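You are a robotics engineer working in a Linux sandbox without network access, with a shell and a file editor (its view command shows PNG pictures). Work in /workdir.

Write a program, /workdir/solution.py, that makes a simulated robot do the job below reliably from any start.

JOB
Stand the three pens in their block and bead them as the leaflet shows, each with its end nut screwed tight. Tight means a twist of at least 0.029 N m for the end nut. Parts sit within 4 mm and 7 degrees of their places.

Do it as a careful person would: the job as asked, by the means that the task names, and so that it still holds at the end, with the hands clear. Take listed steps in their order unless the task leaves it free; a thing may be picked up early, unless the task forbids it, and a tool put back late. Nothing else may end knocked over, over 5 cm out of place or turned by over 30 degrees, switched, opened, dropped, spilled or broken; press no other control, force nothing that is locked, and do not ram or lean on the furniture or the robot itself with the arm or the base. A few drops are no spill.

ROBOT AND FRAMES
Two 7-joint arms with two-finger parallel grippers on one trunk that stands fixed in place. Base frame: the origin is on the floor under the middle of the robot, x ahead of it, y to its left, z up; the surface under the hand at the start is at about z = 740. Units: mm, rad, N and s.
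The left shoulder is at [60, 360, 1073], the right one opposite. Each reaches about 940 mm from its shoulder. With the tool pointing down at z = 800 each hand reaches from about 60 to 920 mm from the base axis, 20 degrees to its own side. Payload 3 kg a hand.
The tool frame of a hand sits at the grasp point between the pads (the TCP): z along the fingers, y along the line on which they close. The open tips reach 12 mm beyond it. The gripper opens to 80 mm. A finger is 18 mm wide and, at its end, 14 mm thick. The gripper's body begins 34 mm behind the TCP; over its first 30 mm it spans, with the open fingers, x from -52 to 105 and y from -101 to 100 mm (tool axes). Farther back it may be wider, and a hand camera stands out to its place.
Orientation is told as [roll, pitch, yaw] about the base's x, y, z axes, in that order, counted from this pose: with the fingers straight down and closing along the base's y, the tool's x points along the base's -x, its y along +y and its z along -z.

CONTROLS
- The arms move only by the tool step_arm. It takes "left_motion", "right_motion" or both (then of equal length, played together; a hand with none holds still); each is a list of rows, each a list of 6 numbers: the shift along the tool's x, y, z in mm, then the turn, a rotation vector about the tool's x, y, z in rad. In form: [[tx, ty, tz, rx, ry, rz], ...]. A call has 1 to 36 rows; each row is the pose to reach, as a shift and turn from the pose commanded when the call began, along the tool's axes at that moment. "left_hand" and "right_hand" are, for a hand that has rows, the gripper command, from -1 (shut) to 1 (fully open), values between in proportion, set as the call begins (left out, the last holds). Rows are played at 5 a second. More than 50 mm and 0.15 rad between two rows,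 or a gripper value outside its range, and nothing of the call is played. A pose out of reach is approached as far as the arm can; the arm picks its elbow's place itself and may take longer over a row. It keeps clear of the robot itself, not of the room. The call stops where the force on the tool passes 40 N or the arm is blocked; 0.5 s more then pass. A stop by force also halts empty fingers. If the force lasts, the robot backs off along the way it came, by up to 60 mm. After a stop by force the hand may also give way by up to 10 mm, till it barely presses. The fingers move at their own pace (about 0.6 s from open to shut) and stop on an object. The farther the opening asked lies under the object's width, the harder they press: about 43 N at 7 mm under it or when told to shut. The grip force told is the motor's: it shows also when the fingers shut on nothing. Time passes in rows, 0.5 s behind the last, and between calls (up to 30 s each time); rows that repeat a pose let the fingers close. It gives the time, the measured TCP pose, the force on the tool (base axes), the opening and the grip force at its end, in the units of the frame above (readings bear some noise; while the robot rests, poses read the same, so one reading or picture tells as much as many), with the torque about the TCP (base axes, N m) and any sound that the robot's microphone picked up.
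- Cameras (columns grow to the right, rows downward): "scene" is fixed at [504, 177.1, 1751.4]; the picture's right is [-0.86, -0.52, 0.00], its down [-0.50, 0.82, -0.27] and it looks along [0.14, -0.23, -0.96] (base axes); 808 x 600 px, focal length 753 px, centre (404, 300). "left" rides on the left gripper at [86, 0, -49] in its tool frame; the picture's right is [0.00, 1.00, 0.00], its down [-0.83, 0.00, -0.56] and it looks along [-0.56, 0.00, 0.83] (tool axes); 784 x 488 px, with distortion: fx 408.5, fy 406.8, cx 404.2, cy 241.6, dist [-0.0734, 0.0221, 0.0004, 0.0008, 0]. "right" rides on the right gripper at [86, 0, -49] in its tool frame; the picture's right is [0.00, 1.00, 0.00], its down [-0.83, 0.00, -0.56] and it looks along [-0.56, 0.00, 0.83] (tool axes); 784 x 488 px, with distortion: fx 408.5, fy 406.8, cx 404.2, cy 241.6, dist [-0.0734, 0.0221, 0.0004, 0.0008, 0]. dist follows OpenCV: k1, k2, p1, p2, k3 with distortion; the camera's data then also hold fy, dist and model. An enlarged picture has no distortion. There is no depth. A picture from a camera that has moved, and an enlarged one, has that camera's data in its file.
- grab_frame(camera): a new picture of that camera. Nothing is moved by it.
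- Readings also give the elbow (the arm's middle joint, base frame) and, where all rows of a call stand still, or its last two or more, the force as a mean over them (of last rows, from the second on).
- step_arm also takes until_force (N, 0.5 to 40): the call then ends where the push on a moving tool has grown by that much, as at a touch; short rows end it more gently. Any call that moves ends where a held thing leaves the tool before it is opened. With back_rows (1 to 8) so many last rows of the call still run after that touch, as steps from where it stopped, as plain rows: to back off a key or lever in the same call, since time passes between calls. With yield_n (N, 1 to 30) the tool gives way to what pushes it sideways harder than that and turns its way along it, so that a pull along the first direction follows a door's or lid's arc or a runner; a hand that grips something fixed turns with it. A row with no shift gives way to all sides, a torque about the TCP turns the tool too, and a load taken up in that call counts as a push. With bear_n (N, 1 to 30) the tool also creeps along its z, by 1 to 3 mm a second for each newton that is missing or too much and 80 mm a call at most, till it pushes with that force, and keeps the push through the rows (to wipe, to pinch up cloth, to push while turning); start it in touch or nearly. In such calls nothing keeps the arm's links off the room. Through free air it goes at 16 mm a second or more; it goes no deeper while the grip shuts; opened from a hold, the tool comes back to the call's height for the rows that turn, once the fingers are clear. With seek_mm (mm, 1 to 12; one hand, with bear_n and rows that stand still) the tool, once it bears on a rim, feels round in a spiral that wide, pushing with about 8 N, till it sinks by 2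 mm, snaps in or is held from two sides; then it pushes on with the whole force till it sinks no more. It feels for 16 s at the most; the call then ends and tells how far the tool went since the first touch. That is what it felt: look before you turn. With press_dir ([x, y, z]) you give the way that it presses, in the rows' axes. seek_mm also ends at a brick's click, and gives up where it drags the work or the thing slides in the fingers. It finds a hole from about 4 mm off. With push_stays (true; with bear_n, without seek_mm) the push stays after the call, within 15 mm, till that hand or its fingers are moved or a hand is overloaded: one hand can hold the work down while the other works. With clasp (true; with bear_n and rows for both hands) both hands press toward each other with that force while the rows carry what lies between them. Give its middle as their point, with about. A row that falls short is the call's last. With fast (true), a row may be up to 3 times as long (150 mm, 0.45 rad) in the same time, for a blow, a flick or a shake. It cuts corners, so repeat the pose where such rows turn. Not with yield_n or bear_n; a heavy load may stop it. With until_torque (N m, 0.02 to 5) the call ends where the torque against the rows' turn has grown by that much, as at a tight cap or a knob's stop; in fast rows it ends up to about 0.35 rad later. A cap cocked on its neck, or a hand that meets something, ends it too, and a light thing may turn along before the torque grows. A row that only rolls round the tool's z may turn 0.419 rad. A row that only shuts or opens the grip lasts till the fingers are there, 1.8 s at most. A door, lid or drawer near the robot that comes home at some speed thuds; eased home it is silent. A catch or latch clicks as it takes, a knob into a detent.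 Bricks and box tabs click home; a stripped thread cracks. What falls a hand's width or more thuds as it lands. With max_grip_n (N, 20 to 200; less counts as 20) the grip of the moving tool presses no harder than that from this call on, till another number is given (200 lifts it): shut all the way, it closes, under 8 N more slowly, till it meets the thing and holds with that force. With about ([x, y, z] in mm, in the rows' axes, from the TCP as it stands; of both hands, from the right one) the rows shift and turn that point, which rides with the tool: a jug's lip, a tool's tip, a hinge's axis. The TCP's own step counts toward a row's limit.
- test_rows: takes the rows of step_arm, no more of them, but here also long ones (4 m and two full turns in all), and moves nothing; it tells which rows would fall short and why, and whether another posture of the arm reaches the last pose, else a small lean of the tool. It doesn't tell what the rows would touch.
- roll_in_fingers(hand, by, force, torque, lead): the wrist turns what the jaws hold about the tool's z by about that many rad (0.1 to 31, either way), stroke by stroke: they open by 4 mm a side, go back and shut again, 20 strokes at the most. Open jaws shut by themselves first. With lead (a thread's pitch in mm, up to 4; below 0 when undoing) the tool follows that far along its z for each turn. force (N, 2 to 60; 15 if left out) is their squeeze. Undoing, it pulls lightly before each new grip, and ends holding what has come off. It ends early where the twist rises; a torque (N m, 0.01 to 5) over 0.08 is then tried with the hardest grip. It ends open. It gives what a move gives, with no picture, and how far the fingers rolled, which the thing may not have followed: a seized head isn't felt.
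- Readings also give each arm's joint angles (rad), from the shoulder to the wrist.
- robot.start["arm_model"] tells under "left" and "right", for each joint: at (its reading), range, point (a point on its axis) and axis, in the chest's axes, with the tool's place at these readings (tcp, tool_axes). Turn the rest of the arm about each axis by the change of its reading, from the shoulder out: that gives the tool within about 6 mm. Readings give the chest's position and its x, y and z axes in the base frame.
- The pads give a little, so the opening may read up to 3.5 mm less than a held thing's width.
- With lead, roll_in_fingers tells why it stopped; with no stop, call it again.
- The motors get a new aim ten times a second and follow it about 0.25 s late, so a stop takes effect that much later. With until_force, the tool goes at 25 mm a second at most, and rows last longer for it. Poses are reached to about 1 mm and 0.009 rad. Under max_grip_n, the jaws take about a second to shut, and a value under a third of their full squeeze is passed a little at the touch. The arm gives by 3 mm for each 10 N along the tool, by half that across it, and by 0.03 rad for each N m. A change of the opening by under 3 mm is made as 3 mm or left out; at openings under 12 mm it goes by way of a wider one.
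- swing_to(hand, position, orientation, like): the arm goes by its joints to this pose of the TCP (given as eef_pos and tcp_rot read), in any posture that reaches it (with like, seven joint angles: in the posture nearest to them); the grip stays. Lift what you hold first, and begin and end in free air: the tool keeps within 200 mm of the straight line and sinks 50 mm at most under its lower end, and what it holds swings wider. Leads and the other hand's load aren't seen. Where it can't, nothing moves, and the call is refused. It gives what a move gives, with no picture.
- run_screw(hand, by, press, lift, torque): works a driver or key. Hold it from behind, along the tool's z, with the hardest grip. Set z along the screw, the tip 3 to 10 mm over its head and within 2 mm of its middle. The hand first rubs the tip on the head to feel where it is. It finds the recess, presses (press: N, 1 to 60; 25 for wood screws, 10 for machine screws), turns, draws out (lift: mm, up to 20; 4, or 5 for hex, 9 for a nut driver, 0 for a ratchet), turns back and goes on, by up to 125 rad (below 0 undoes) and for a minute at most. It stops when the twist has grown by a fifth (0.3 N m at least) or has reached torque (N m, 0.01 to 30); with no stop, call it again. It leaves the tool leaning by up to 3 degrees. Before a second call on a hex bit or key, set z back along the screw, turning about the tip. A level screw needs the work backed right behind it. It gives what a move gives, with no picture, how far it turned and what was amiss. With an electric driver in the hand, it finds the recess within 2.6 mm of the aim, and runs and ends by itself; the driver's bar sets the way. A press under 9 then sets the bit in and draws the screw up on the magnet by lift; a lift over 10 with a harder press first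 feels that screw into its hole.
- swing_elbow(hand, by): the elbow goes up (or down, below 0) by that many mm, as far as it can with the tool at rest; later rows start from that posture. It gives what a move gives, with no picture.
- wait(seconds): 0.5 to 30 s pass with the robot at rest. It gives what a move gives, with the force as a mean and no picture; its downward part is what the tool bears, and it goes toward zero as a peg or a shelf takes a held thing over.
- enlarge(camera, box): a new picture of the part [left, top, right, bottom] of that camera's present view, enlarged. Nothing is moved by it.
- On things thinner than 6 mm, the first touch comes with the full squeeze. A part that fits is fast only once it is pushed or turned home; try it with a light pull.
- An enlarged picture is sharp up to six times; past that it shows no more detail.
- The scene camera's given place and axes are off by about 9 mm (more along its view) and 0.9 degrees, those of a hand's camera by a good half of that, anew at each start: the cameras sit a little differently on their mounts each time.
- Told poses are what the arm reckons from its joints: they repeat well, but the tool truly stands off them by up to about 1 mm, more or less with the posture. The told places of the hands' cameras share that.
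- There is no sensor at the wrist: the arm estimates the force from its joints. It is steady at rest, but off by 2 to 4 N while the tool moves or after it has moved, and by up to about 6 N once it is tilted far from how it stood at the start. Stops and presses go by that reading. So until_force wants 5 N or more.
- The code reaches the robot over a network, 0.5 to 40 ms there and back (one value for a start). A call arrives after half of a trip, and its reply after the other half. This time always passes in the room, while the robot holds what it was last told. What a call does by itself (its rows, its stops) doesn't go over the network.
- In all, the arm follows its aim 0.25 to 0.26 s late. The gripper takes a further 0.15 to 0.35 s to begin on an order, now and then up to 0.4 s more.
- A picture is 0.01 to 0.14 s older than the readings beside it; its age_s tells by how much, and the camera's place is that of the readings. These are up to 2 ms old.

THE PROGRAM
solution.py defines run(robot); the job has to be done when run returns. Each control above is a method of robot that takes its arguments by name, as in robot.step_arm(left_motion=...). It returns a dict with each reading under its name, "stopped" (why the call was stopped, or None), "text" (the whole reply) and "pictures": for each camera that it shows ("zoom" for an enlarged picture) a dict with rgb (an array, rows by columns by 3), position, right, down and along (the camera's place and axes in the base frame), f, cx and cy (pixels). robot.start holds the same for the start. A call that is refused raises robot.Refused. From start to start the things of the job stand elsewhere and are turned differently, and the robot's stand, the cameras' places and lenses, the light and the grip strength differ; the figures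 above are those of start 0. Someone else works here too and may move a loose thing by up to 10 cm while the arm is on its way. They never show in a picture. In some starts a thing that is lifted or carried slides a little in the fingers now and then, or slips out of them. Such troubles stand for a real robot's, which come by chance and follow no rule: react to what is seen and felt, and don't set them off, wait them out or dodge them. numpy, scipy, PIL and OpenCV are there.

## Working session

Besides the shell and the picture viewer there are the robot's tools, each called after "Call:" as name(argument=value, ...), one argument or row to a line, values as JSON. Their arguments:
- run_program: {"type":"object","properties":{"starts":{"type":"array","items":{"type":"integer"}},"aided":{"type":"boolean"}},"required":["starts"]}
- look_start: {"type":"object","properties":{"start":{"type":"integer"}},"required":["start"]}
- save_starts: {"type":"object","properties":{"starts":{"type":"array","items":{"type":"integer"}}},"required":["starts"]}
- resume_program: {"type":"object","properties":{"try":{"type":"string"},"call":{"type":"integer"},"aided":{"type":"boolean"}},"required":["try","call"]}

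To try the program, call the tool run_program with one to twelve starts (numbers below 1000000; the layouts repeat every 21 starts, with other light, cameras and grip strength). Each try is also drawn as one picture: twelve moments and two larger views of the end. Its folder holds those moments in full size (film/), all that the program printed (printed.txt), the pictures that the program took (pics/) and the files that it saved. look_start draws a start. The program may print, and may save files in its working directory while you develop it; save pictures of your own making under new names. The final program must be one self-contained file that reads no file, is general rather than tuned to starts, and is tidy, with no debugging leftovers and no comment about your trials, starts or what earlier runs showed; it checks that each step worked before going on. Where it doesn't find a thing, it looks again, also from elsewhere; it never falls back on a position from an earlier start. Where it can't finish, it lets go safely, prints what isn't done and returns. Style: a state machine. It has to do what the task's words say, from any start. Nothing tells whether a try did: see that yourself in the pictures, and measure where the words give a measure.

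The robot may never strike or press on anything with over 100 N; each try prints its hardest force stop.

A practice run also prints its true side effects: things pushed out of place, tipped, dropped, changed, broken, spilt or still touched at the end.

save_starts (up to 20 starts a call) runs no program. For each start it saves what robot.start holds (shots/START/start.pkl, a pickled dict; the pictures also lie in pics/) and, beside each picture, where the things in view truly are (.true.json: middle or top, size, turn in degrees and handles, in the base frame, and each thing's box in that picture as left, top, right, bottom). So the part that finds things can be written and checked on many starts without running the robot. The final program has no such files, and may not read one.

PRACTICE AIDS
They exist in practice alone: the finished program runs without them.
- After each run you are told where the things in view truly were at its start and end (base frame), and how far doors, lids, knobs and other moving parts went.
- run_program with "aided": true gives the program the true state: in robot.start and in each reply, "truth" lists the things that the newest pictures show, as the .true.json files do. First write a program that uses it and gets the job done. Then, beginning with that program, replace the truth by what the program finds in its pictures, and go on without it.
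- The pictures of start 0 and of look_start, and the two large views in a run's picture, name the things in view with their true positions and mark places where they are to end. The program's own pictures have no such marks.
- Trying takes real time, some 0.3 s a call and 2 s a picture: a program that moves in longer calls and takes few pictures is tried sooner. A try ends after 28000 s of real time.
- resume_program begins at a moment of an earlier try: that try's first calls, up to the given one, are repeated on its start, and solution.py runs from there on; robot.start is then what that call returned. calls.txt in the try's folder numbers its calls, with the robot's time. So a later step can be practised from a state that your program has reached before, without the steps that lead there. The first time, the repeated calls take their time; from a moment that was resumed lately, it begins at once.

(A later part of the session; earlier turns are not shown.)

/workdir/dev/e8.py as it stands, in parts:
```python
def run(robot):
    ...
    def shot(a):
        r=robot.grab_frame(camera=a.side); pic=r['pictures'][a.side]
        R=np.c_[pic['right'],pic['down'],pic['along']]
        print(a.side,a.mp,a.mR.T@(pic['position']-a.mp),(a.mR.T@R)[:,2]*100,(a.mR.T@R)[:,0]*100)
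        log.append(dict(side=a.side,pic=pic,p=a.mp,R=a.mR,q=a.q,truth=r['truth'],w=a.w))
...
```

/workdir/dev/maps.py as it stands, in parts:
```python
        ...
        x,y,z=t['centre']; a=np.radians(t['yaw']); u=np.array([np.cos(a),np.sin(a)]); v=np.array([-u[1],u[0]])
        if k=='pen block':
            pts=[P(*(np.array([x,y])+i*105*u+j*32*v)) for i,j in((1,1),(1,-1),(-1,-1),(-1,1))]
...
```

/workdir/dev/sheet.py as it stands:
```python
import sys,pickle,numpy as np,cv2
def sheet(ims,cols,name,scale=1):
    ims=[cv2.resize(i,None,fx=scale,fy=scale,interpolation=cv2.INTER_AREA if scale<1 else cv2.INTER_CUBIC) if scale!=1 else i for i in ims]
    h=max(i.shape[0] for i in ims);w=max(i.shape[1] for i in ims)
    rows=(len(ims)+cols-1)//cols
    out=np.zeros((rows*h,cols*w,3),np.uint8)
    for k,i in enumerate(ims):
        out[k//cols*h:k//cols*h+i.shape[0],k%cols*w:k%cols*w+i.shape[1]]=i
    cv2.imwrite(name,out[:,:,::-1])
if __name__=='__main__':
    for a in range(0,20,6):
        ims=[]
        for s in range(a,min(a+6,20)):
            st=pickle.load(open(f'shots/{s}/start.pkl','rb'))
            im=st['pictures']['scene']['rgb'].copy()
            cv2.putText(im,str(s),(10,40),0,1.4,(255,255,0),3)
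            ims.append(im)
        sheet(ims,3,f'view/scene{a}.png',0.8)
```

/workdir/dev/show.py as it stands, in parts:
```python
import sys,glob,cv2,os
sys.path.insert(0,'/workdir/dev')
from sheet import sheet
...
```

```bash
mkdir -p /workdir/src; cd /workdir; cat > dev/v0.py <<'E'
import numpy as np, cv2, pickle, sys
from scipy.optimize import least_squares
sys.path.insert(0,'/workdir/dev')
np.set_printoptions(precision=2, suppress=True, linewidth=170)
def rod(v): return cv2.Rodrigues(np.asarray(v,float))[0]
a=np.arcsin(0.56)
MT=np.array([[0,1,0],[-np.cos(a),0,-np.sin(a)],[-np.sin(a),0,np.cos(a)]]).T
OFF=MT.T@np.array([86,0,-49.])
class View:
    def __init__(s,pic,p,R=None,mode='tcp'):
        rgb=pic['rgb']; s.f=np.array([pic['f'],pic.get('fy',pic['f'])]); s.c=np.array([pic['cx'],pic['cy']])
        if pic.get('dist') is not None:
            K=np.array([[s.f[0],0,s.c[0]],[0,s.f[1],s.c[1]],[0,0,1]])
            rgb=cv2.undistort(rgb,K,np.array(pic['dist']))
        s.rgb=rgb; s.img=cv2.GaussianBlur(np.sqrt(rgb.astype(np.float32)+4),(0,0),0.7)
        Rc=np.c_[pic['right'],pic['down'],pic['along']]; u,_,vt=np.linalg.svd(Rc); s.R=u@vt
        s.p=np.array(p)+s.R@OFF if mode=='tcp' else np.array(pic['position'])
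        s.Rt=s.R@MT.T; s.tcp=np.array(p)
    def project(s,P,m):
        R=s.R@rod(m[3:6]); d=(P-s.p-s.R@m[:3])@R
        return d[...,:2]/d[...,2:]*s.f*(1+(m[6] if len(m)>6 else 0))+s.c-0.5
def outline(uv,pts,step):
    h=cv2.convexHull(uv.astype(np.float32),returnPoints=False).ravel(); g=np.roll(h,-1)
    e=uv[g]-uv[h]; ln=np.linalg.norm(e,axis=1); cum=np.cumsum(ln)
    s=np.arange(step/2,cum[-1],step); i=np.searchsorted(cum,s); t=(1-(cum[i]-s)/ln[i])[:,None]
    return pts[h[i]]*(1-t)+pts[g[i]]*t, np.c_[e[i,1],-e[i,0]]/ln[i,None]
def edges(v,uv,n,reach,w=None):
    k=12; o=np.linspace(-reach,reach,2*k+1); t=np.c_[-n[:,1],n[:,0]]
    prof=0
    for dt in (-1.5,0,1.5):
        g=(uv[:,None]+o[None,:,None]*n[:,None]+dt*t[:,None]).astype(np.float32)
        prof=prof+cv2.remap(v.img,g[...,0],g[...,1],cv2.INTER_LINEAR,borderMode=cv2.BORDER_REPLICATE)/3
    d=prof[:,2:]-prof[:,:-2]
    g=np.linalg.norm(d,axis=2) if w is None else np.maximum(-(d@w),1e-6)
    j=np.clip(g.argmax(1),1,g.shape[1]-2); r=np.arange(len(g))
    a,b,c=g[r,j-1],g[r,j],g[r,j+1]
    sub=np.clip((a-c)/(2*np.minimum(a-2*b+c,-1e-6)),-1,1)
    return (j+1+sub-k)*reach/k,b
BOX=np.array([[i*105,j*32,k*46] for i in(-1,1) for j in(-1,1) for k in(0,1)],float)
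def fingermask(v,uv,m,w=80):
    ok=np.ones(len(uv),bool)
    for sg in(-1,1):
        P=np.array([[x,sg*(w/2+y),z] for x in(-13,13) for y,z in((-2,15),(17,15),(-2,-36),(36,-36))],float)
        h=cv2.convexHull(v.project(P@v.Rt.T+v.tcp,m).astype(np.float32))
        ok&=np.array([cv2.pointPolygonTest(h,(float(a),float(b)),True)<-4 for a,b in uv])
    return ok
def calib(views,x0,freef=False,freez=False):
    x=np.r_[x0,740,np.zeros(7)]
    def pl(x,P): return P@rod([0,0,x[2]]).T+[x[0],x[1],x[3]]
    for reach in (24,16,10,6,4,3,3):
        obs=[]
        for v in views:
            P=pl(x,BOX)
            if ((P-v.p)@v.R[:,2]).min()<40: continue
            X,n=outline(v.project(P,x[4:]),BOX,6); uv=v.project(pl(x,X),x[4:])
            ok=(uv>8).all(1)&(uv<[776,480]).all(1); ok&=fingermask(v,uv,x[4:])
            if ok.sum()<10: continue
            X,n,uv=X[ok],n[ok],uv[ok]
            o,s=edges(v,uv,n,reach,np.array([-1,0,1.]) if reach>5 else None)
            obs.append((v,X,n,uv+o[:,None]*n))
        def res(x):
            return np.concatenate([((v.project(pl(x,X),x[4:])-e)*n).sum(1) for v,X,n,e in obs]+[[(x[3]-740)*(0.01 if freez else 100),x[10]*(1 if freef else 1e5)],x[4:7]*0.02,x[7:10]*10])
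        r=least_squares(res,x,loss='cauchy',f_scale=max(reach/8,0.4),x_scale=[1,1,.01,1,1,1,1,.003,.003,.003,.003]); x=r.x
    per=[np.median(np.abs(((v.project(pl(x,X),x[4:])-e)*n).sum(1))) for v,X,n,e in obs]
    return x,np.array(per),obs
if __name__=='__main__':
  for st in (3,9,12):
    L=pickle.load(open(f'/workdir/runs/014_start{st}/cal.pkl','rb'))
    b=[t for l in L for t in l['truth'] if t['name']=='pen block'][0]
    print('start',st,b['centre'],b['yaw'])
    for side in('left','right'):
        for mode in ('tcp','told'):
            if side=='left' and mode=='told': continue
            V=[View(l['pic'],l['p'],mode=mode) for l in L if l['side']==side]
            for ff,fz in((0,0),(0,1),(1,1)):
                x,per,obs=calib(V,np.r_[b['centre'][:2],np.radians(b['yaw'])],ff,fz)
                print(side,mode,ff,fz,x[[0,1,3]],round(np.degrees(x[2]),2),'m',x[4:7],x[7:10]*1000,round(x[10]*1000,1),len(per),per.mean().round(2),per.max().round(2))
E
python3 dev/v0.py
```

```text
start 3 [747.0, 192.0, 763.0] 1.0
left tcp 0 0 [743.75 198.67 740.  ] 9.15 m [-19.45  -2.81   3.1 ] [ -5.9  105.99 -61.56] -0.0 11 1.64 2.53
left tcp 0 1 [745.54 195.03 738.67] 3.3 m [-2.4  -6.74  2.36] [-13.67  33.31  -7.77] -0.0 11 1.42 2.16
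left tcp 1 1 [752.88 194.77 723.63] -7.77 m [ 38.55 -13.06  33.11] [  42.05 -188.03   68.14] -213.6 11 1.51 2.11
right tcp 0 0 [716.11 204.56 740.  ] 15.75 m [-67.19  -4.83  35.39] [ -11.92  212.45 -125.85] 0.0 4 1.07 1.6
right tcp 0 1 [759.59 195.8  823.07] 0.72 m [ -4.99  75.57 -32.56] [ 24.88  12.39 -11.56] -0.0 5 0.89 1.45
right tcp 1 1 [751.35 218.87 735.64] -2.23 m [  5.35 -11.53   3.6 ] [-16.64 -19.95  17.73] -7.8 4 0.72 1.56
right told 0 0 [753.63 194.05 740.  ] 3.86 m [-9.19  6.26 26.74] [ 14.1   42.81 -33.61] 0.0 4 0.56 0.9
right told 0 1 [803.65 168.94 745.74] -3.6 m [44.06 -3.53 30.04] [ -13.93 -146.38   71.84] 0.0 5 0.99 1.5
right told 1 1 [774.84 202.76 641.89] 0.46 m [ -45.07 -146.1  -108.32] [-93.07  69.25 -13.07] 429.9 8 0.95 1.41
start 9 [757.0, 73.0, 763.0] -87.0
left tcp 0 0 [763.91  70.49 740.  ] -92.15 m [ 12.33 -15.88 -21.76] [-64.08 -59.7  -10.57] -0.0 12 1.62 1.84
left tcp 0 1 [760.58  66.63 734.3 ] -96.18 m [ 28.6  -12.41 -19.47] [ -37.94 -124.23   52.53] 0.0 12 1.7 2.09
left tcp 1 1 [759.4   68.55 735.4 ] -91.63 m [ 8.9  -0.24 18.78] [ 29.12 -60.3   22.71] -184.0 12 1.55 2.19
right tcp 0 0 [757.68  93.47 740.  ] -84.47 m [ -9.87   1.56 -19.88] [ 13.17  69.2  -43.65] -0.0 12 1.54 2.61
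right tcp 0 1 [761.25  88.03 754.07] -86.16 m [  1.76   9.62 -20.94] [ 10.03   3.48 -21.17] -0.0 12 1.19 2.25
right tcp 1 1 [765.    87.26 755.64] -86.34 m [  1.95   7.25 -88.74] [ -5.35   1.27 -16.44] 254.6 12 1.13 1.9
right told 0 0 [764.09  85.68 754.18] -87.54 m [  0.07   9.64 -21.03] [  8.49  11.78 -16.12] -0.0 12 1.24 1.83
right told 0 1 [761.39  83.71 748.52] -85.57 m [ -0.05   5.22 -18.93] [ 10.82  20.67 -21.3 ] 0.0 12 1.52 2.56
right told 1 1 [765.64  84.12 755.42] -87.13 m [ -5.48   5.72 -76.81] [ -8.09  35.35 -13.59] 225.5 12 1.34 2.13
start 12 [705.0, 110.0, 763.0] 120.0
left tcp 0 0 [702.46 113.92 740.  ] 122.35 m [ -4.66  18.58 -13.54] [105.84  14.12  22.21] 0.0 12 1.73 1.99
left tcp 0 1 [701.58 113.81 751.29] 123.05 m [-16.98  29.47 -20.47] [113.89  64.34   5.59] 0.0 12 1.65 1.88
left tcp 1 1 [702.4  113.98 748.95] 120.55 m [-6.16 17.95 19.  ] [91.08 26.6  70.03] -208.4 12 1.85 2.09
right tcp 0 0 [756.32 166.06 740.  ] 111.8 m [ 46.21  34.27 -58.13] [ 114.31 -147.93   81.23] 0.0 11 1.46 2.18
right tcp 0 1 [755.55 164.2  734.91] 113.11 m [ 41.96  30.58 -53.05] [ 111.49 -138.71   74.48] -0.0 11 1.48 2.24
right tcp 1 1 [696.73 148.72 744.87] 122.42 m [36.32 39.69 30.35] [188.9  -77.52 -63.51] -257.1 10 1.38 2.11
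right told 0 0 [748.29 152.31 740.  ] 112.39 m [ 46.42  22.68 -38.21] [  86.09 -155.39   66.93] 0.0 10 1.44 1.98
right told 0 1 [738.15 159.59 728.19] 113.61 m [ 41.44  18.46 -33.99] [  91.59 -129.11   22.87] 0.0 10 1.5 2.02
right told 1 1 [724.84 151.84 729.49] 117.46 m [33.81 22.27 13.22] [ 129.1  -103.27   -4.03] -151.7 11 1.52 2.27
```

```bash
cd /workdir; cat > /tmp/t.py <<'E'
import sys; sys.path.insert(0,'/workdir/dev')
from v0 import *
from sheet import sheet
L=pickle.load(open('/workdir/runs/014_start9/cal.pkl','rb'))
b=[t for l in L for t in l['truth'] if t['name']=='pen block'][0]
ims=[]
for i in (13,15,17,22):
    l=L[i]; v=View(l['pic'],l['p']); x=np.r_[b['centre'][:2],np.radians(b['yaw']),740,np.zeros(7)]
    pl=lambda P:P@rod([0,0,x[2]]).T+[x[0],x[1],x[3]]
    X,n=outline(v.project(pl(BOX),x[4:]),BOX,12); uv=v.project(pl(X),x[4:]); ok=fingermask(v,uv,x[4:])
    im=v.rgb.copy()
    for u,nn,o in zip(uv,n,ok): cv2.line(im,tuple(u.astype(int)),tuple((u+8*nn).astype(int)),(0,255,0) if o else (255,0,0)); cv2.circle(im,tuple(u.astype(int)),1,(255,255,0))
    ims.append(im)
sheet(ims,2,'/workdir/view/a.png',0.8)
E
python3 /tmp/t.py
```

```text
(no output)
```

View /workdir/view/a.png

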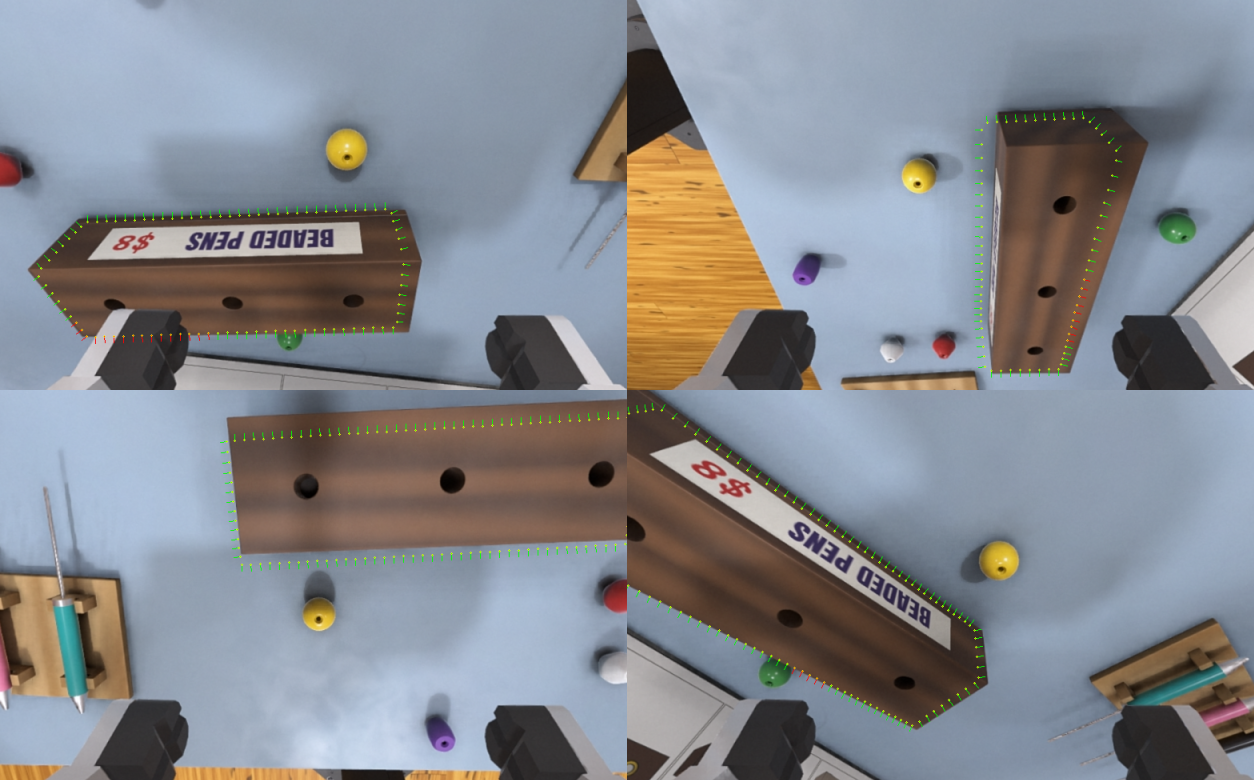

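```bash
cd /workdir; sed -i 's/np.c_\[e\[i,1\],-e\[i,0\]\]\/ln/np.c_[-e[i,1],e[i,0]]\/ln/; s/for reach in (24,16,10,6,4,3,3)/for reach in (50,40,24,16,10,6,4,3,3)/; s/np.array(\[-1,0,1.\]) if reach>5/np.array([1,0,-1.]) if reach>5/' dev/v0.py; python3 - <<'E'
import sys; sys.path.insert(0,'/workdir/dev')
from v0 import *
uv=np.array([[0,0],[10,0],[10,10],[0,10.]]); X,n=outline(uv,np.c_[uv,np.zeros(4)],10); print(X,n)
E
python3 dev/v0.py
```

```text
[[ 5.  0.  0.]
 [10.  5.  0.]
 [ 5. 10.  0.]
 [ 0.  5.  0.]] [[-0.  1.]
 [-1.  0.]
 [-0. -1.]
 [ 1.  0.]]
start 3 [747.0, 192.0, 763.0] 1.0
left tcp 0 0 [708.41 222.91 740.  ] 15.49 m [-19.06  67.75 -73.86] [ 251.01   77.43 -193.55] -0.0 11 1.74 2.31
left tcp 0 1 [736.8  240.04 772.81] -2.69 m [  44.05   84.58 -146.68] [ 257.92 -139.87   22.72] 0.0 11 1.7 2.18
left tcp 1 1 [716.79 229.9  802.04] 2.08 m [ 49.76  90.12 -45.04] [ 346.39 -166.5   -97.85] -362.5 10 1.64 1.91
right tcp 0 0 [215.94 166.09 740.  ] 68.4 m [-52.07 319.42 392.21] [ 220.8  1490.49 -884.81] -0.0 4 1.04 1.4
right tcp 0 1 [810.14 219.49 722.03] -18.98 m [-128.98    1.09    7.08] [ 35.92 214.86   4.16] -0.0 7 1.49 1.95
right tcp 1 1 [465.23 134.33 727.63] 34.21 m [-400.39  144.93  312.18] [ -89.13 1367.92 -580.85] 550.2 7 1.51 2.4
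right told 0 0 [743.64 200.61 740.  ] -27.74 m [-21.03 -38.84 -16.2 ] [-33.53  77.08  11.14] -0.0 7 1.6 2.14
right told 0 1 [906.01 227.29 677.82] -11.28 m [-86.89   3.84  13.39] [108.17 -26.1   56.36] 0.0 6 1.5 1.89
right told 1 1 [1028.24  625.32  732.27] 0.27 m [-168.95   -2.18  -46.38] [-131.56    1.62    0.33] 432.2 2 0.58 0.92
start 9 [757.0, 73.0, 763.0] -87.0
left tcp 0 0 [780.65  69.36 740.  ] -84.78 m [-30.62  21.31 -43.75] [ 67.45 109.06 -84.16] -0.0 12 1.6 2.32
left tcp 0 1 [775.78  81.29 728.04] -89.74 m [-12.81   7.17 -37.84] [ 51.23  31.95 -33.25] 0.0 12 1.64 2.25
left tcp 1 1 [787.41  82.67 738.83] -81.19 m [-41.55  18.47 -40.74] [  53.33  150.1  -148.34] -43.0 12 1.54 1.91
right tcp 0 0 [764.59  80.53 740.  ] -86.44 m [-16.12  -4.24   1.56] [ -3.67  85.   -25.7 ] -0.0 12 1.63 2.37
right tcp 0 1 [758.68  77.9  751.2 ] -86.46 m [ 2.32 -2.18 12.15] [-12.41  -6.19 -14.07] 0.0 12 1.45 1.94
right tcp 1 1 [751.23  76.98 739.4 ] -81.76 m [ -6.73 -10.23 -12.09] [-22.58  49.95 -56.57] 154.1 12 1.66 2.09
right told 0 0 [780.88  60.45 768.4 ] -94.77 m [40.59  5.55  9.24] [ -22.28 -161.08   82.54] 0.0 12 1.6 2.34
right told 0 1 [791.26  69.19 772.17] -97.92 m [ 11.7    0.38 -12.92] [-36.35 -25.1   96.95] -0.0 12 1.65 2.02
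right told 1 1 [768.55  76.44 769.58] -88.58 m [  0.21  -9.09 -86.15] [-63.42  18.41  17.65] 399.5 11 1.44 2.15
start 12 [705.0, 110.0, 763.0] 120.0
left tcp 0 0 [702.35 121.46 740.  ] 132.09 m [ 35.32  26.14 -41.38] [ 105.18 -125.48 -263.13] -0.0 12 1.47 1.99
left tcp 0 1 [698.76 124.89 758.76] 125.24 m [ 31.72  44.52 -56.98] [ 129.61 -118.97 -161.31] -0.0 12 1.56 1.97
left tcp 1 1 [700.52 123.03 757.12] 117.35 m [34.69 38.4   8.77] [ 143.83 -189.1   -21.29] -285.6 12 1.65 2.36
right tcp 0 0 [733.49 172.93 796.27] 115.56 m [ 27.13  60.28 -95.92] [143.78 -81.42  39.42] -0.0 11 1.56 2.17
right tcp 0 1 [735.45 176.3  789.82] 111.49 m [ 28.17  56.51 -90.1 ] [139.88 -81.9   25.9 ] -0.0 11 1.67 2.14
right tcp 1 1 [769.73 168.5  822.86] 102.37 m [ 71.92  78.   -45.07] [ 161.92 -232.04  124.08] -184.5 11 1.6 2.19
right told 0 0 [721.52 181.82 759.98] 119.47 m [ 43.69  36.83 -84.61] [144.3  -95.29  -4.31] -0.0 11 1.76 2.37
right told 0 1 [732.56 167.47 784.84] 110.79 m [ 66.2   43.17 -65.12] [  98.22 -177.46    1.38] -0.0 11 1.6 2.06
right told 1 1 [791.98 277.32 798.5 ] 112.32 m [  72.98   91.19 -277.2 ] [ 142.69 -137.76   80.57] 51.3 10 1.61 1.86
```

```bash
cd /workdir; sed -i 's/np.c_\[-e\[i,1\],e\[i,0\]\]\/ln/np.c_[e[i,1],-e[i,0]]\/ln/' dev/v0.py; python3 dev/v0.py
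```

```text
start 3 [747.0, 192.0, 763.0] 1.0
left tcp 0 0 [747.36 192.48 740.39] 1.34 m [ 1.75  3.33 -4.31] [-8.66  4.39 13.63] -0.0 11 0.63 1.18
left tcp 0 1 [747.22 192.64 740.33] 1.41 m [ 1.57  3.4  -4.47] [-7.74  5.13 12.88] -0.0 11 0.67 1.14
left tcp 1 1 [747.42 192.52 740.52] 1.27 m [ 2.03  3.48 -3.7 ] [-7.87  3.08 14.83] -5.2 11 0.67 1.2
right tcp 0 0 [746.67 194.75 740.  ] 1.62 m [-2.17  6.3   2.83] [ 7.04  3.75 -0.45] 0.0 4 0.28 0.55
right tcp 0 1 [744.03 193.85 739.26] 2.67 m [-5.47  1.45  3.93] [-0.54 13.85 -5.87] 0.0 3 0.23 0.32
right tcp 1 1 [744.64 194.64 752.24] 2.19 m [-4.29 13.32 -8.18] [-0.02 10.59 -4.64] 12.6 5 0.22 0.39
right told 0 0 [749.11 194.74 740.  ] 1.55 m [-2.32  7.59  0.84] [7.41 1.5  2.34] 0.0 4 0.27 0.42
right told 0 1 [737.68 201.14 718.08] 3.66 m [-11.41  -5.23  14.02] [ 14.67  36.58 -23.72] -0.0 5 0.56 1.21
right told 1 1 [744.96 195.05 751.24] 2.02 m [ -3.37  12.94 -11.65] [-3.14  9.98 -4.34] 22.6 5 0.22 0.36
start 9 [757.0, 73.0, 763.0] -87.0
left tcp 0 0 [758.1   74.15 739.77] -87.51 m [-3.59  0.35 13.07] [-14.3   -5.63  -6.47] 0.0 12 0.63 1.06
left tcp 0 1 [758.1   74.13 739.74] -87.51 m [-3.57  0.32 13.08] [-14.39  -5.69  -6.41] 0.0 12 0.62 1.03
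left tcp 1 1 [758.12  74.15 739.74] -87.5 m [-3.61  0.26 12.94] [-14.69  -5.44  -6.63] 1.0 12 0.6 1.07
right tcp 0 0 [760.06  72.86 740.  ] -88.07 m [ 0.88  0.25 -9.95] [ 6.8  -0.73  9.9 ] -0.0 12 0.67 1.42
right tcp 0 1 [759.07  73.16 739.33] -87.82 m [-0.14 -0.08 -9.02] [6.79 3.06 6.44] -0.0 12 0.7 1.48
right tcp 1 1 [758.01  74.68 738.78] -87.51 m [-1.81  0.16 -6.75] [9.62 9.58 3.52] -9.0 12 0.73 2.19
right told 0 0 [761.17  71.2  740.  ] -88.25 m [  1.25   0.3  -10.4 ] [ 6.31 -1.96 12.7 ] -0.0 12 0.74 1.54
right told 0 1 [759.04  72.56 738.65] -87.68 m [-0.8  -0.37 -8.17] [6.27 5.43 6.07] -0.0 12 0.78 2.38
right told 1 1 [759.25  73.22 738.63] -87.77 m [-1.22  0.14 -6.21] [9.53 7.87 6.54] -13.0 12 0.65 1.97
start 12 [705.0, 110.0, 763.0] 120.0
left tcp 0 0 [704.57 110.86 741.9 ] 119.62 m [0.77 2.23 2.55] [-5.17  0.3   3.68] -0.0 12 0.72 1.25
left tcp 0 1 [704.58 110.83 741.94] 119.62 m [0.79 2.26 2.57] [-5.17  0.24  3.69] -0.0 12 0.72 1.2
left tcp 1 1 [705.41 109.82 741.  ] 119.85 m [1.07 2.82 7.04] [-1.74 -0.86 -0.34] -10.7 12 0.56 0.97
right tcp 0 0 [708.27 111.99 740.  ] 119.65 m [ 2.01  2.71 -8.56] [12.14 -1.2  -1.16] 0.0 11 0.53 1.19
right tcp 0 1 [707.85 112.69 738.93] 119.75 m [ 0.96  2.38 -8.61] [13.22  3.22 -3.29] -0.0 11 0.49 1.47
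right tcp 1 1 [707.61 112.7  738.84] 119.86 m [ 0.82  2.34 -8.58] [13.28  3.95 -3.93] -0.1 11 0.49 1.51
right told 0 0 [707.13 111.74 740.  ] 119.58 m [ 2.19  2.69 -8.24] [11.46 -3.04 -1.28] 0.0 11 0.53 1.48
right told 0 1 [705.99 113.12 738.24] 119.95 m [ 1.05  2.12 -8.52] [13.25  3.45 -5.63] -0.0 11 0.54 1.95
right told 1 1 [706.2  113.2  738.26] 119.9 m [ 1.2   2.23 -8.3 ] [13.68  2.82 -5.04] -1.3 11 0.52 1.98
```

```bash
cd /workdir; cat > /tmp/t.py <<'E'
import sys; sys.path.insert(0,'/workdir/dev')
from v0 import *
from sheet import sheet
L=pickle.load(open('/workdir/runs/014_start9/cal.pkl','rb'))
ims=[cv2.resize(L[22]['pic']['rgb'][320:470,380:620],None,fx=3,fy=3,interpolation=cv2.INTER_CUBIC),cv2.resize(L[17]['pic']['rgb'][10:160,260:500],None,fx=3,fy=3,interpolation=cv2.INTER_CUBIC),
cv2.resize(L[13]['pic']['rgb'][250:400,340:580],None,fx=3,fy=3,interpolation=cv2.INTER_CUBIC),cv2.resize(L[15]['pic']['rgb'][120:270,440:680],None,fx=3,fy=3,interpolation=cv2.INTER_CUBIC)]
sheet(ims,2,'/workdir/view/a.png',1)
E
python3 /tmp/t.py
```

```text
(no output)
```

View /workdir/view/a.png

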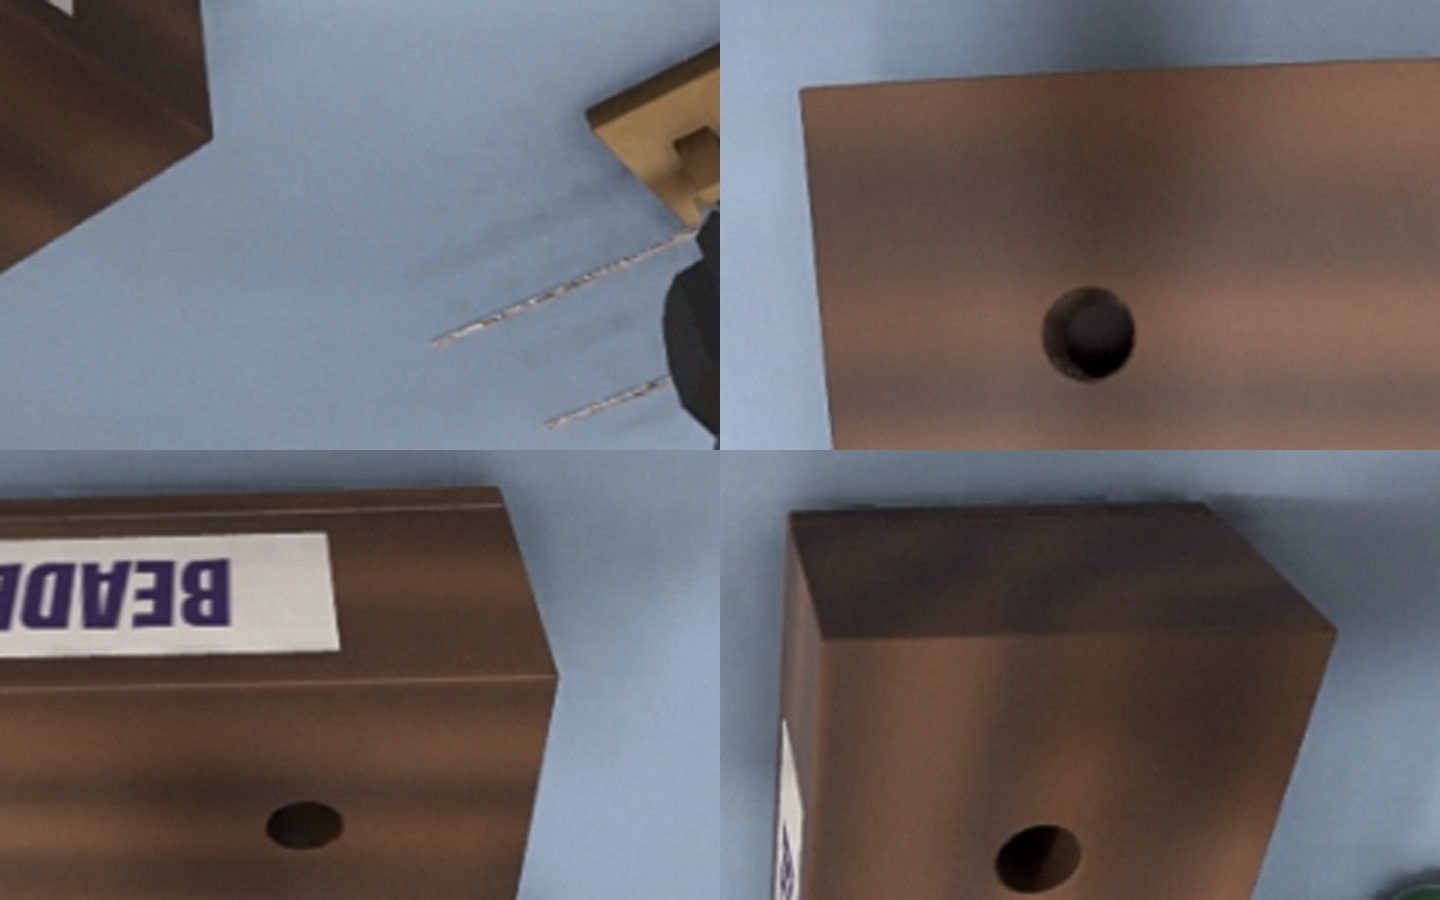

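```bash
cd /workdir; cat > dev/v1.py <<'E'
from v0 import *
def gn(res,x,x0,sig,scale,it=4):
    for k in range(it):
        r=res(x); J=np.stack([(res(x+d)-r)/h for d,h in zip(np.diag(np.minimum(sig,1)*1e-3),np.minimum(sig,1)*1e-3)],1)
        w=1/(1+(r/scale)**2)/scale**2/10
        x=x-np.linalg.solve(J.T@(J*w[:,None])+np.diag(sig**-2.),J.T@(w*r)+(x-x0)/sig**2)
    return x
th=np.linspace(0,2*np.pi,24,endpoint=False)
HOLES=[np.c_[h+5.95*np.cos(th),5.95*np.sin(th),0*th+46] for h in(-70,0,70)]
def calib2(views,x0,sf=1e-5,sz=1e-2,per=(1e-4,1e-6),ssz=1e-3):
    N=len(views)
    x=np.r_[x0,740,np.zeros(7),0,np.zeros(6*N)]; xp=x.copy(); sig=np.r_[50,50,1,sz,8,8,12,.02,.02,.02,sf,ssz,np.tile([per[0]]*3+[per[1]]*3,N)]
    def pl(x,P): return (P+x[11]*np.sign(P)*(np.abs(P[:,:2]).max(1)>20)[:,None]*(np.abs(P)>[104,31,99]))@rod([0,0,x[2]]).T+[x[0],x[1],x[3]]
    def mo(x,i): return np.r_[x[4:10]+x[12+6*i:18+6*i],x[10]]
    for reach in (50,40,24,16,10,6,4,3,3):
        obs=[]
        for i,v in enumerate(views):
            P=pl(x,BOX)
            if ((P-v.p)@v.R[:,2]).min()<40: continue
            for S in [BOX]+(HOLES if reach<5 else []):
                X,n=outline(v.project(pl(x,S),mo(x,i)),S,6 if S is BOX else 3); uv=v.project(pl(x,X),mo(x,i))
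                ok=(uv>8).all(1)&(uv<[776,480]).all(1); ok&=fingermask(v,uv,mo(x,i))
                if ok.sum()<10: continue
                X,n,uv=X[ok],n[ok],uv[ok]
                o,s=edges(v,uv,n,reach,np.array([1,0,-1.]) if reach>5 else None)
                obs.append((i,v,X,n,uv+o[:,None]*n))
        def res(x): return np.concatenate([((v.project(pl(x,X),mo(x,i))-e)*n).sum(1) for i,v,X,n,e in obs])
        if reach>5 or per[0]<1e-3:
            x[:12]=gn(lambda y:res(np.r_[y,x[12:]]),x[:12],xp[:12],sig[:12],max(reach/8,0.4))
        else: x=gn(res,x,xp,sig,max(reach/8,0.4),2)
    return x,np.median(np.abs(res(x))),len(set(o[0] for o in obs))
if __name__=='__main__':
  for st in (9,12):
    L=pickle.load(open(f'/workdir/runs/014_start{st}/cal.pkl','rb'))
    b=[t for l in L for t in l['truth'] if t['name']=='pen block'][0]
    print('start',st,b['centre'],b['yaw'])
    for side in('left','right'):
        V=[View(l['pic'],l['p']) for l in L if l['side']==side]
        for kw in({},dict(sz=3),dict(sz=3,sf=.01,ssz=1),dict(sz=3,sf=.01,ssz=1,per=(.5,.001))):
            x,med,n=calib2(V,np.r_[b['centre'][:2],np.radians(b['yaw'])],**kw)
            print(side,len(kw),x[[0,1,3]],round(np.degrees(x[2]),2),'m',x[4:7],x[7:10]*1000,'f',round(x[10]*1000,1),'grow',round(x[11],2),n,med.round(2))
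        P=x[12:].reshape(-1,6); print(np.array([np.r_[v.R@p[:3],v.R@p[3:]*1000] for v,p in zip(V,P)]).T)
E
cd dev; time python3 v1.py
```

```text
start 9 [757.0, 73.0, 763.0] -87.0
left 0 [757.7   73.93 740.  ] -87.61 m [-3.15  0.97 13.22] [-12.53  -8.05  -5.97] f -0.0 grow -0.0 12 0.52
left 1 [757.78  73.96 739.95] -87.57 m [-3.18  0.86 13.18] [-12.79  -7.79  -6.11] f -0.0 grow -0.0 12 0.53
left 3 [757.37  73.9  739.94] -87.74 m [-2.5   1.1  14.65] [-11.65 -11.49  -4.3 ] f -4.7 grow -0.27 12 0.49
left 4 [758.    74.34 739.67] -87.56 m [-2.58  1.12 14.59] [ -9.11 -10.87  -7.24] f -9.3 grow -0.23 12 0.39
[[-0.02 -0.33 -0.1   0.04 -0.09 -0.1   0.47  0.21  0.23  0.36 -0.65 -0.01]
 [ 0.33 -0.24 -0.09  0.13 -0.2   0.39  0.14  0.1  -0.24  0.07 -0.08 -0.31]
 [ 0.1   0.29  0.27  0.1  -0.86 -1.32  0.35  0.15  0.26 -0.08  0.56  0.19]
 [ 0.26  0.21 -0.12  0.29  0.02  0.26 -0.02  0.3   0.02  0.08 -0.15 -0.12]
 [-0.18 -0.08 -0.29  0.12  0.06  0.16 -0.25  0.02 -0.11 -0.21  0.1  -0.02]
 [ 0.44 -0.38 -0.19  0.06 -0.43  0.69  0.59 -0.57  0.06  0.23  0.   -0.13]]
right 0 [758.49  75.97 740.  ] -87.7 m [ -1.27   0.03 -10.6 ] [5.97 9.12 4.5 ] f -0.0 grow -0.0 12 0.63
right 1 [757.68  75.67 738.93] -87.45 m [-1.86 -0.62 -8.95] [ 5.74 11.28  2.27] f -0.0 grow -0.0 12 0.59
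right 3 [757.48  75.31 738.89] -87.42 m [-2.12 -0.21 -6.66] [ 7.96 12.36  1.92] f -9.7 grow -0.09 12 0.52
right 4 [757.5   76.78 738.58] -87.28 m [-2.53  0.08 -8.77] [10.03 13.74  0.59] f -6.8 grow 0.2 12 0.38
[[ 0.07 -0.26 -0.02  0.04 -0.04 -0.12  0.51 -0.25  0.1   0.19 -0.31  0.09]
 [-0.11 -0.21 -0.07  0.05  0.17 -0.05 -0.46  0.27  0.02  0.32  0.27 -0.2 ]
 [-0.04 -0.15  0.08  0.13  0.02 -0.42  0.08 -0.15  0.1   0.07  0.32 -0.  ]
 [-0.17 -0.22  0.11  0.18  0.18 -0.23 -0.17 -0.29  0.06  0.13  0.19 -0.15]
 [-0.11  0.24 -0.12 -0.05  0.03  0.15 -0.28  0.08 -0.09 -0.02  0.05  0.02]
 [-0.26  0.04 -0.04  0.03 -0.05  0.02 -0.05  0.04 -0.17  0.18  0.39 -0.11]]
start 12 [705.0, 110.0, 763.0] 120.0
left 0 [705.35 109.91 740.  ] 119.99 m [1.26 1.79 6.33] [-4.36 -1.56 -2.18] f -0.0 grow -0.0 12 0.53
left 1 [705.31 109.96 741.03] 119.86 m [1.26 2.37 5.32] [-4.3  -1.69 -0.55] f -0.0 grow -0.0 12 0.48
left 3 [705.33 109.92 741.  ] 119.9 m [1.08 2.46 6.99] [-3.61 -0.91 -1.18] f -6.1 grow -0.26 12 0.41
left 4 [705.42 109.98 741.19] 119.95 m [0.95 2.54 6.76] [-3.61 -0.4  -1.67] f -6.1 grow -0.32 12 0.26
[[-0.16 -0.21  0.14  0.29  0.07  0.24 -0.18 -0.16 -0.22  0.04  0.09  0.04]
 [-0.03 -0.41 -0.08 -0.22 -0.03 -0.12  0.14 -0.17  0.55 -0.13  0.17  0.33]
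 [-0.05  0.42  0.08  0.02 -0.19 -0.11 -0.15 -0.22  0.32 -0.14  0.09 -0.1 ]
 [ 0.02 -0.36  0.11  0.08 -0.03 -0.11  0.29 -0.2  -0.09 -0.08  0.23  0.34]
 [ 0.12  0.19  0.02 -0.02  0.02 -0.08  0.34  0.29  0.08  0.12  0.15  0.19]
 [-0.01 -0.35  0.3   0.03 -0.16 -0.09  0.07 -0.48  0.08 -0.03  0.04  0.4 ]]
right 0 [707.96 112.12 740.  ] 119.76 m [ 0.87  2.64 -8.94] [12.02  2.81 -2.01] f 0.0 grow -0.0 11 0.53
right 1 [707.43 112.69 738.77] 119.85 m [ 0.52  2.24 -8.47] [13.06  5.08 -4.51] f -0.0 grow -0.0 11 0.41
right 3 [706.93 111.09 738.83] 119.98 m [ 0.48  2.32 -6.72] [13.32  5.51 -5.49] f -1.9 grow -0.43 11 0.4
right 4 [707.03 110.9  739.36] 119.89 m [ 0.2   1.93 -7.71] [10.98  5.88 -4.89] f 1.4 grow -0.46 11 0.3
[[-0.1  -0.16  0.12 -0.22 -0.32 -0.04  0.45 -0.25  0.16  0.27  0.    0.09]
 [ 0.07 -0.15 -0.04 -0.11  0.05  0.01  0.2   0.04 -0.07  0.09  0.   -0.09]
 [ 0.03  0.16 -0.11 -0.04 -0.02 -0.01 -0.23  0.11 -0.02  0.12  0.    0.03]
 [ 0.11  0.04 -0.17 -0.21  0.03  0.02 -0.09  0.14 -0.07  0.06  0.   -0.07]
 [-0.01 -0.03 -0.    0.11  0.25  0.03 -0.31  0.16 -0.11 -0.06  0.   -0.13]
 [ 0.15  0.05 -0.24  0.35  0.3  -0.05 -0.45  0.23 -0.27 -0.09  0.   -0.02]]
real	0m44.256s
user	0m45.945s
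sys	0m1.055s
```

```bash
cd /workdir/dev; cat > /tmp/t.py <<'E'
import sys; sys.path.insert(0,'/workdir/dev')
from v1 import *
from sheet import sheet
L=pickle.load(open('/workdir/runs/014_start9/cal.pkl','rb'))
b=[t for l in L for t in l['truth'] if t['name']=='pen block'][0]
V=[View(l['pic'],l['p']) for l in L if l['side']=='left']
x,med,n=calib2(V,np.r_[b['centre'][:2],np.radians(b['yaw'])],sz=3)
ims=[]
for i in (1,3,5,7):
    v=V[i]; pl=lambda P:P@rod([0,0,x[2]]).T+[x[0],x[1],x[3]]
    im=cv2.resize(v.rgb,None,fx=1,fy=1)
    for S in [BOX]+HOLES:
        X,n=outline(v.project(pl(S),x[4:11]),S,6); uv=v.project(pl(X),x[4:11]); o,s=edges(v,uv,n,4)
        for u,nn,oo in zip(uv,n,o): cv2.line(im,tuple(u.astype(int)),tuple((u+15*oo*nn).astype(int)),(0,255,0) if oo>0 else (255,0,0))
    ims.append(im)
sheet(ims,2,'/workdir/view/a.png',0.9)
E
python3 /tmp/t.py
```

```text
(no output)
```

View /workdir/view/a.png

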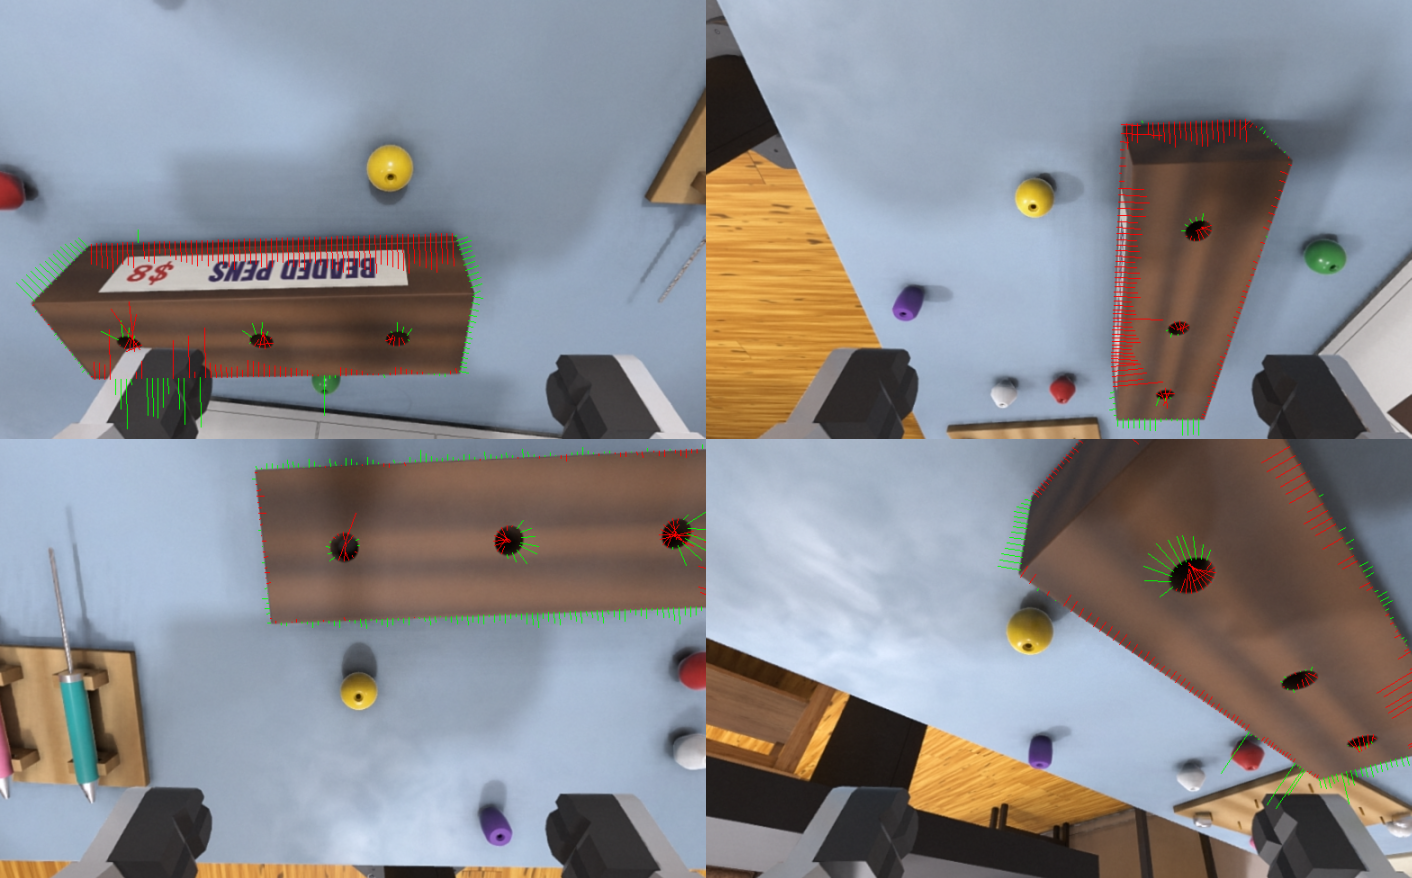

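```bash
cd /workdir; python3 - <<'E'
import json,glob,collections
ref=['pen block','pink pen','white round bead','red diamond bead','yellow round bead','teal pen','blue barrel bead','white diamond bead','green round bead','black pen','orange round bead','purple barrel bead','pink diamond bead','end nut']
bad=0
for f in glob.glob('shots/*/pics/*.true.json'):
    d=json.load(open(f)); d=d if isinstance(d,list) else d.get('things',d)
    i=[ref.index(t['name']) for t in d]; bad+=i!=sorted(i)
print('order differs in',bad)
import pickle,numpy as np
st=pickle.load(open('shots/0/start.pkl','rb')); print(st.keys()); print(st['arm_model']['left']['range'],st['arm_model']['right']['range'],st['arm_model']['left']['point'][:2])
for s in range(0,40,5):
    st=pickle.load(open(f'shots/{s}/start.pkl','rb')); print(st['chest position'],st['left_tcp_rot'],st['pictures']['left']['along'],st['pictures']['right']['along'])
E
grep -h "swing" runs/0{08,09,10,11}_*/printed.txt | head -12; head -12 runs/009_start2/calls.txt | cut -c1-200
```

```text
order differs in 0
dict_keys(['stopped', 'text', 'time', 'left_eef_pos', 'left_tcp_rot', 'left_ft_force', 'left_torque', 'left_gripper_width', 'left_grip_force', 'left_joint angles', 'left_elbow', 'right_eef_pos', 'right_tcp_rot', 'right_ft_force', 'right_torque', 'right_gripper_width', 'right_grip_force', 'right_joint angles', 'right_elbow', 'chest position', 'chest axes', 'pictures', 'arm_model'])
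[[-2.86234, 2.86234], [-1.72788, 1.72788], [-2.86234, 2.86234], [0.10472, 3.03687], [-2.86234, 2.86234], [-0.57596, 3.12414], [-3.64774, 2.07694]] [[-2.86234, 2.86234], [-1.72788, 1.72788], [-2.86234, 2.86234], [0.10472, 3.03687], [-2.86234, 2.86234], [-0.57596, 3.12414], [-3.64774, 2.07694]] [[60.0, 360.0, 0.0], [60.0, 360.0, 0.0]]
[-0.0, 0.1, 1073.1] [0.0, 0.0, 0.0] [ 5.629e-01 -2.000e-04 -8.266e-01] [ 5.629e-01  2.000e-04 -8.265e-01]
[0.0, -0.2, 1073.0] [0.0, 0.0, 0.0] [ 5.632e-01 -3.000e-04 -8.263e-01] [ 0.5612 -0.002  -0.8276]
[-0.1, 0.1, 1073.1] [0.0, 0.0, 0.0] [ 5.633e-01  6.000e-04 -8.262e-01] [ 0.5624 -0.0012 -0.8268]
[-0.1, -0.1, 1073.0] [0.0, 0.0, 0.0] [ 0.5615 -0.0011 -0.8274] [ 5.619e-01 -4.000e-04 -8.273e-01]
[-0.0, 0.1, 1072.9] [0.0, 0.0, 0.0] [ 5.620e-01 -4.000e-04 -8.272e-01] [ 5.620e-01  1.000e-04 -8.271e-01]
[-0.1, 0.1, 1073.0] [0.0, 0.0, 0.0] [ 5.616e-01 -3.000e-04 -8.274e-01] [ 5.614e-01 -5.000e-04 -8.275e-01]
[-0.1, 0.0, 1072.9] [0.0, 0.0, 0.0] [ 0.5625 -0.0014 -0.8268] [ 0.5611 -0.0027 -0.8278]
[-0.2, 0.3, 1073.0] [0.002, 0.001, 0.0] [ 0.562   0.0027 -0.8271] [ 0.5641  0.0019 -0.8257]
left swing [-0.41  0.06  0.02] [ 1.29  0.7  -0.98  1.78 -2.    0.3  -0.42] 17.2 None []
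left swing [ 0.6 -0.4  0.5] [-0.95  0.77  1.25  1.75 -0.78  1.22 -1.06] 31.1 None []
left swing [ 0.08 -0.68 -0.05] [ 1.29  0.7  -0.98  1.78 -1.99  0.3  -0.42] 17.2 None []
left swing [-0.3  0.2  0.1] [-0.95  0.78  1.26  1.74 -0.78  1.23 -1.06] 31.0 None []
left swing [-0.3  0.1 -0.2] [ 1.47  0.34 -1.1   2.41 -2.67  0.89  0.03] 106.9 None []
1 3.2 s step_arm
2 6.1 s step_arm
3 8.2 s step_arm
4 9.9 s step_arm
5 11.2 s step_arm
6 12.9 s step_arm
7 17.2 s swing_to
8 18.7 s step_arm
9 20.2 s step_arm
10 21.9 s step_arm
11 23.1 s step_arm
12 27.5 s step_arm
```

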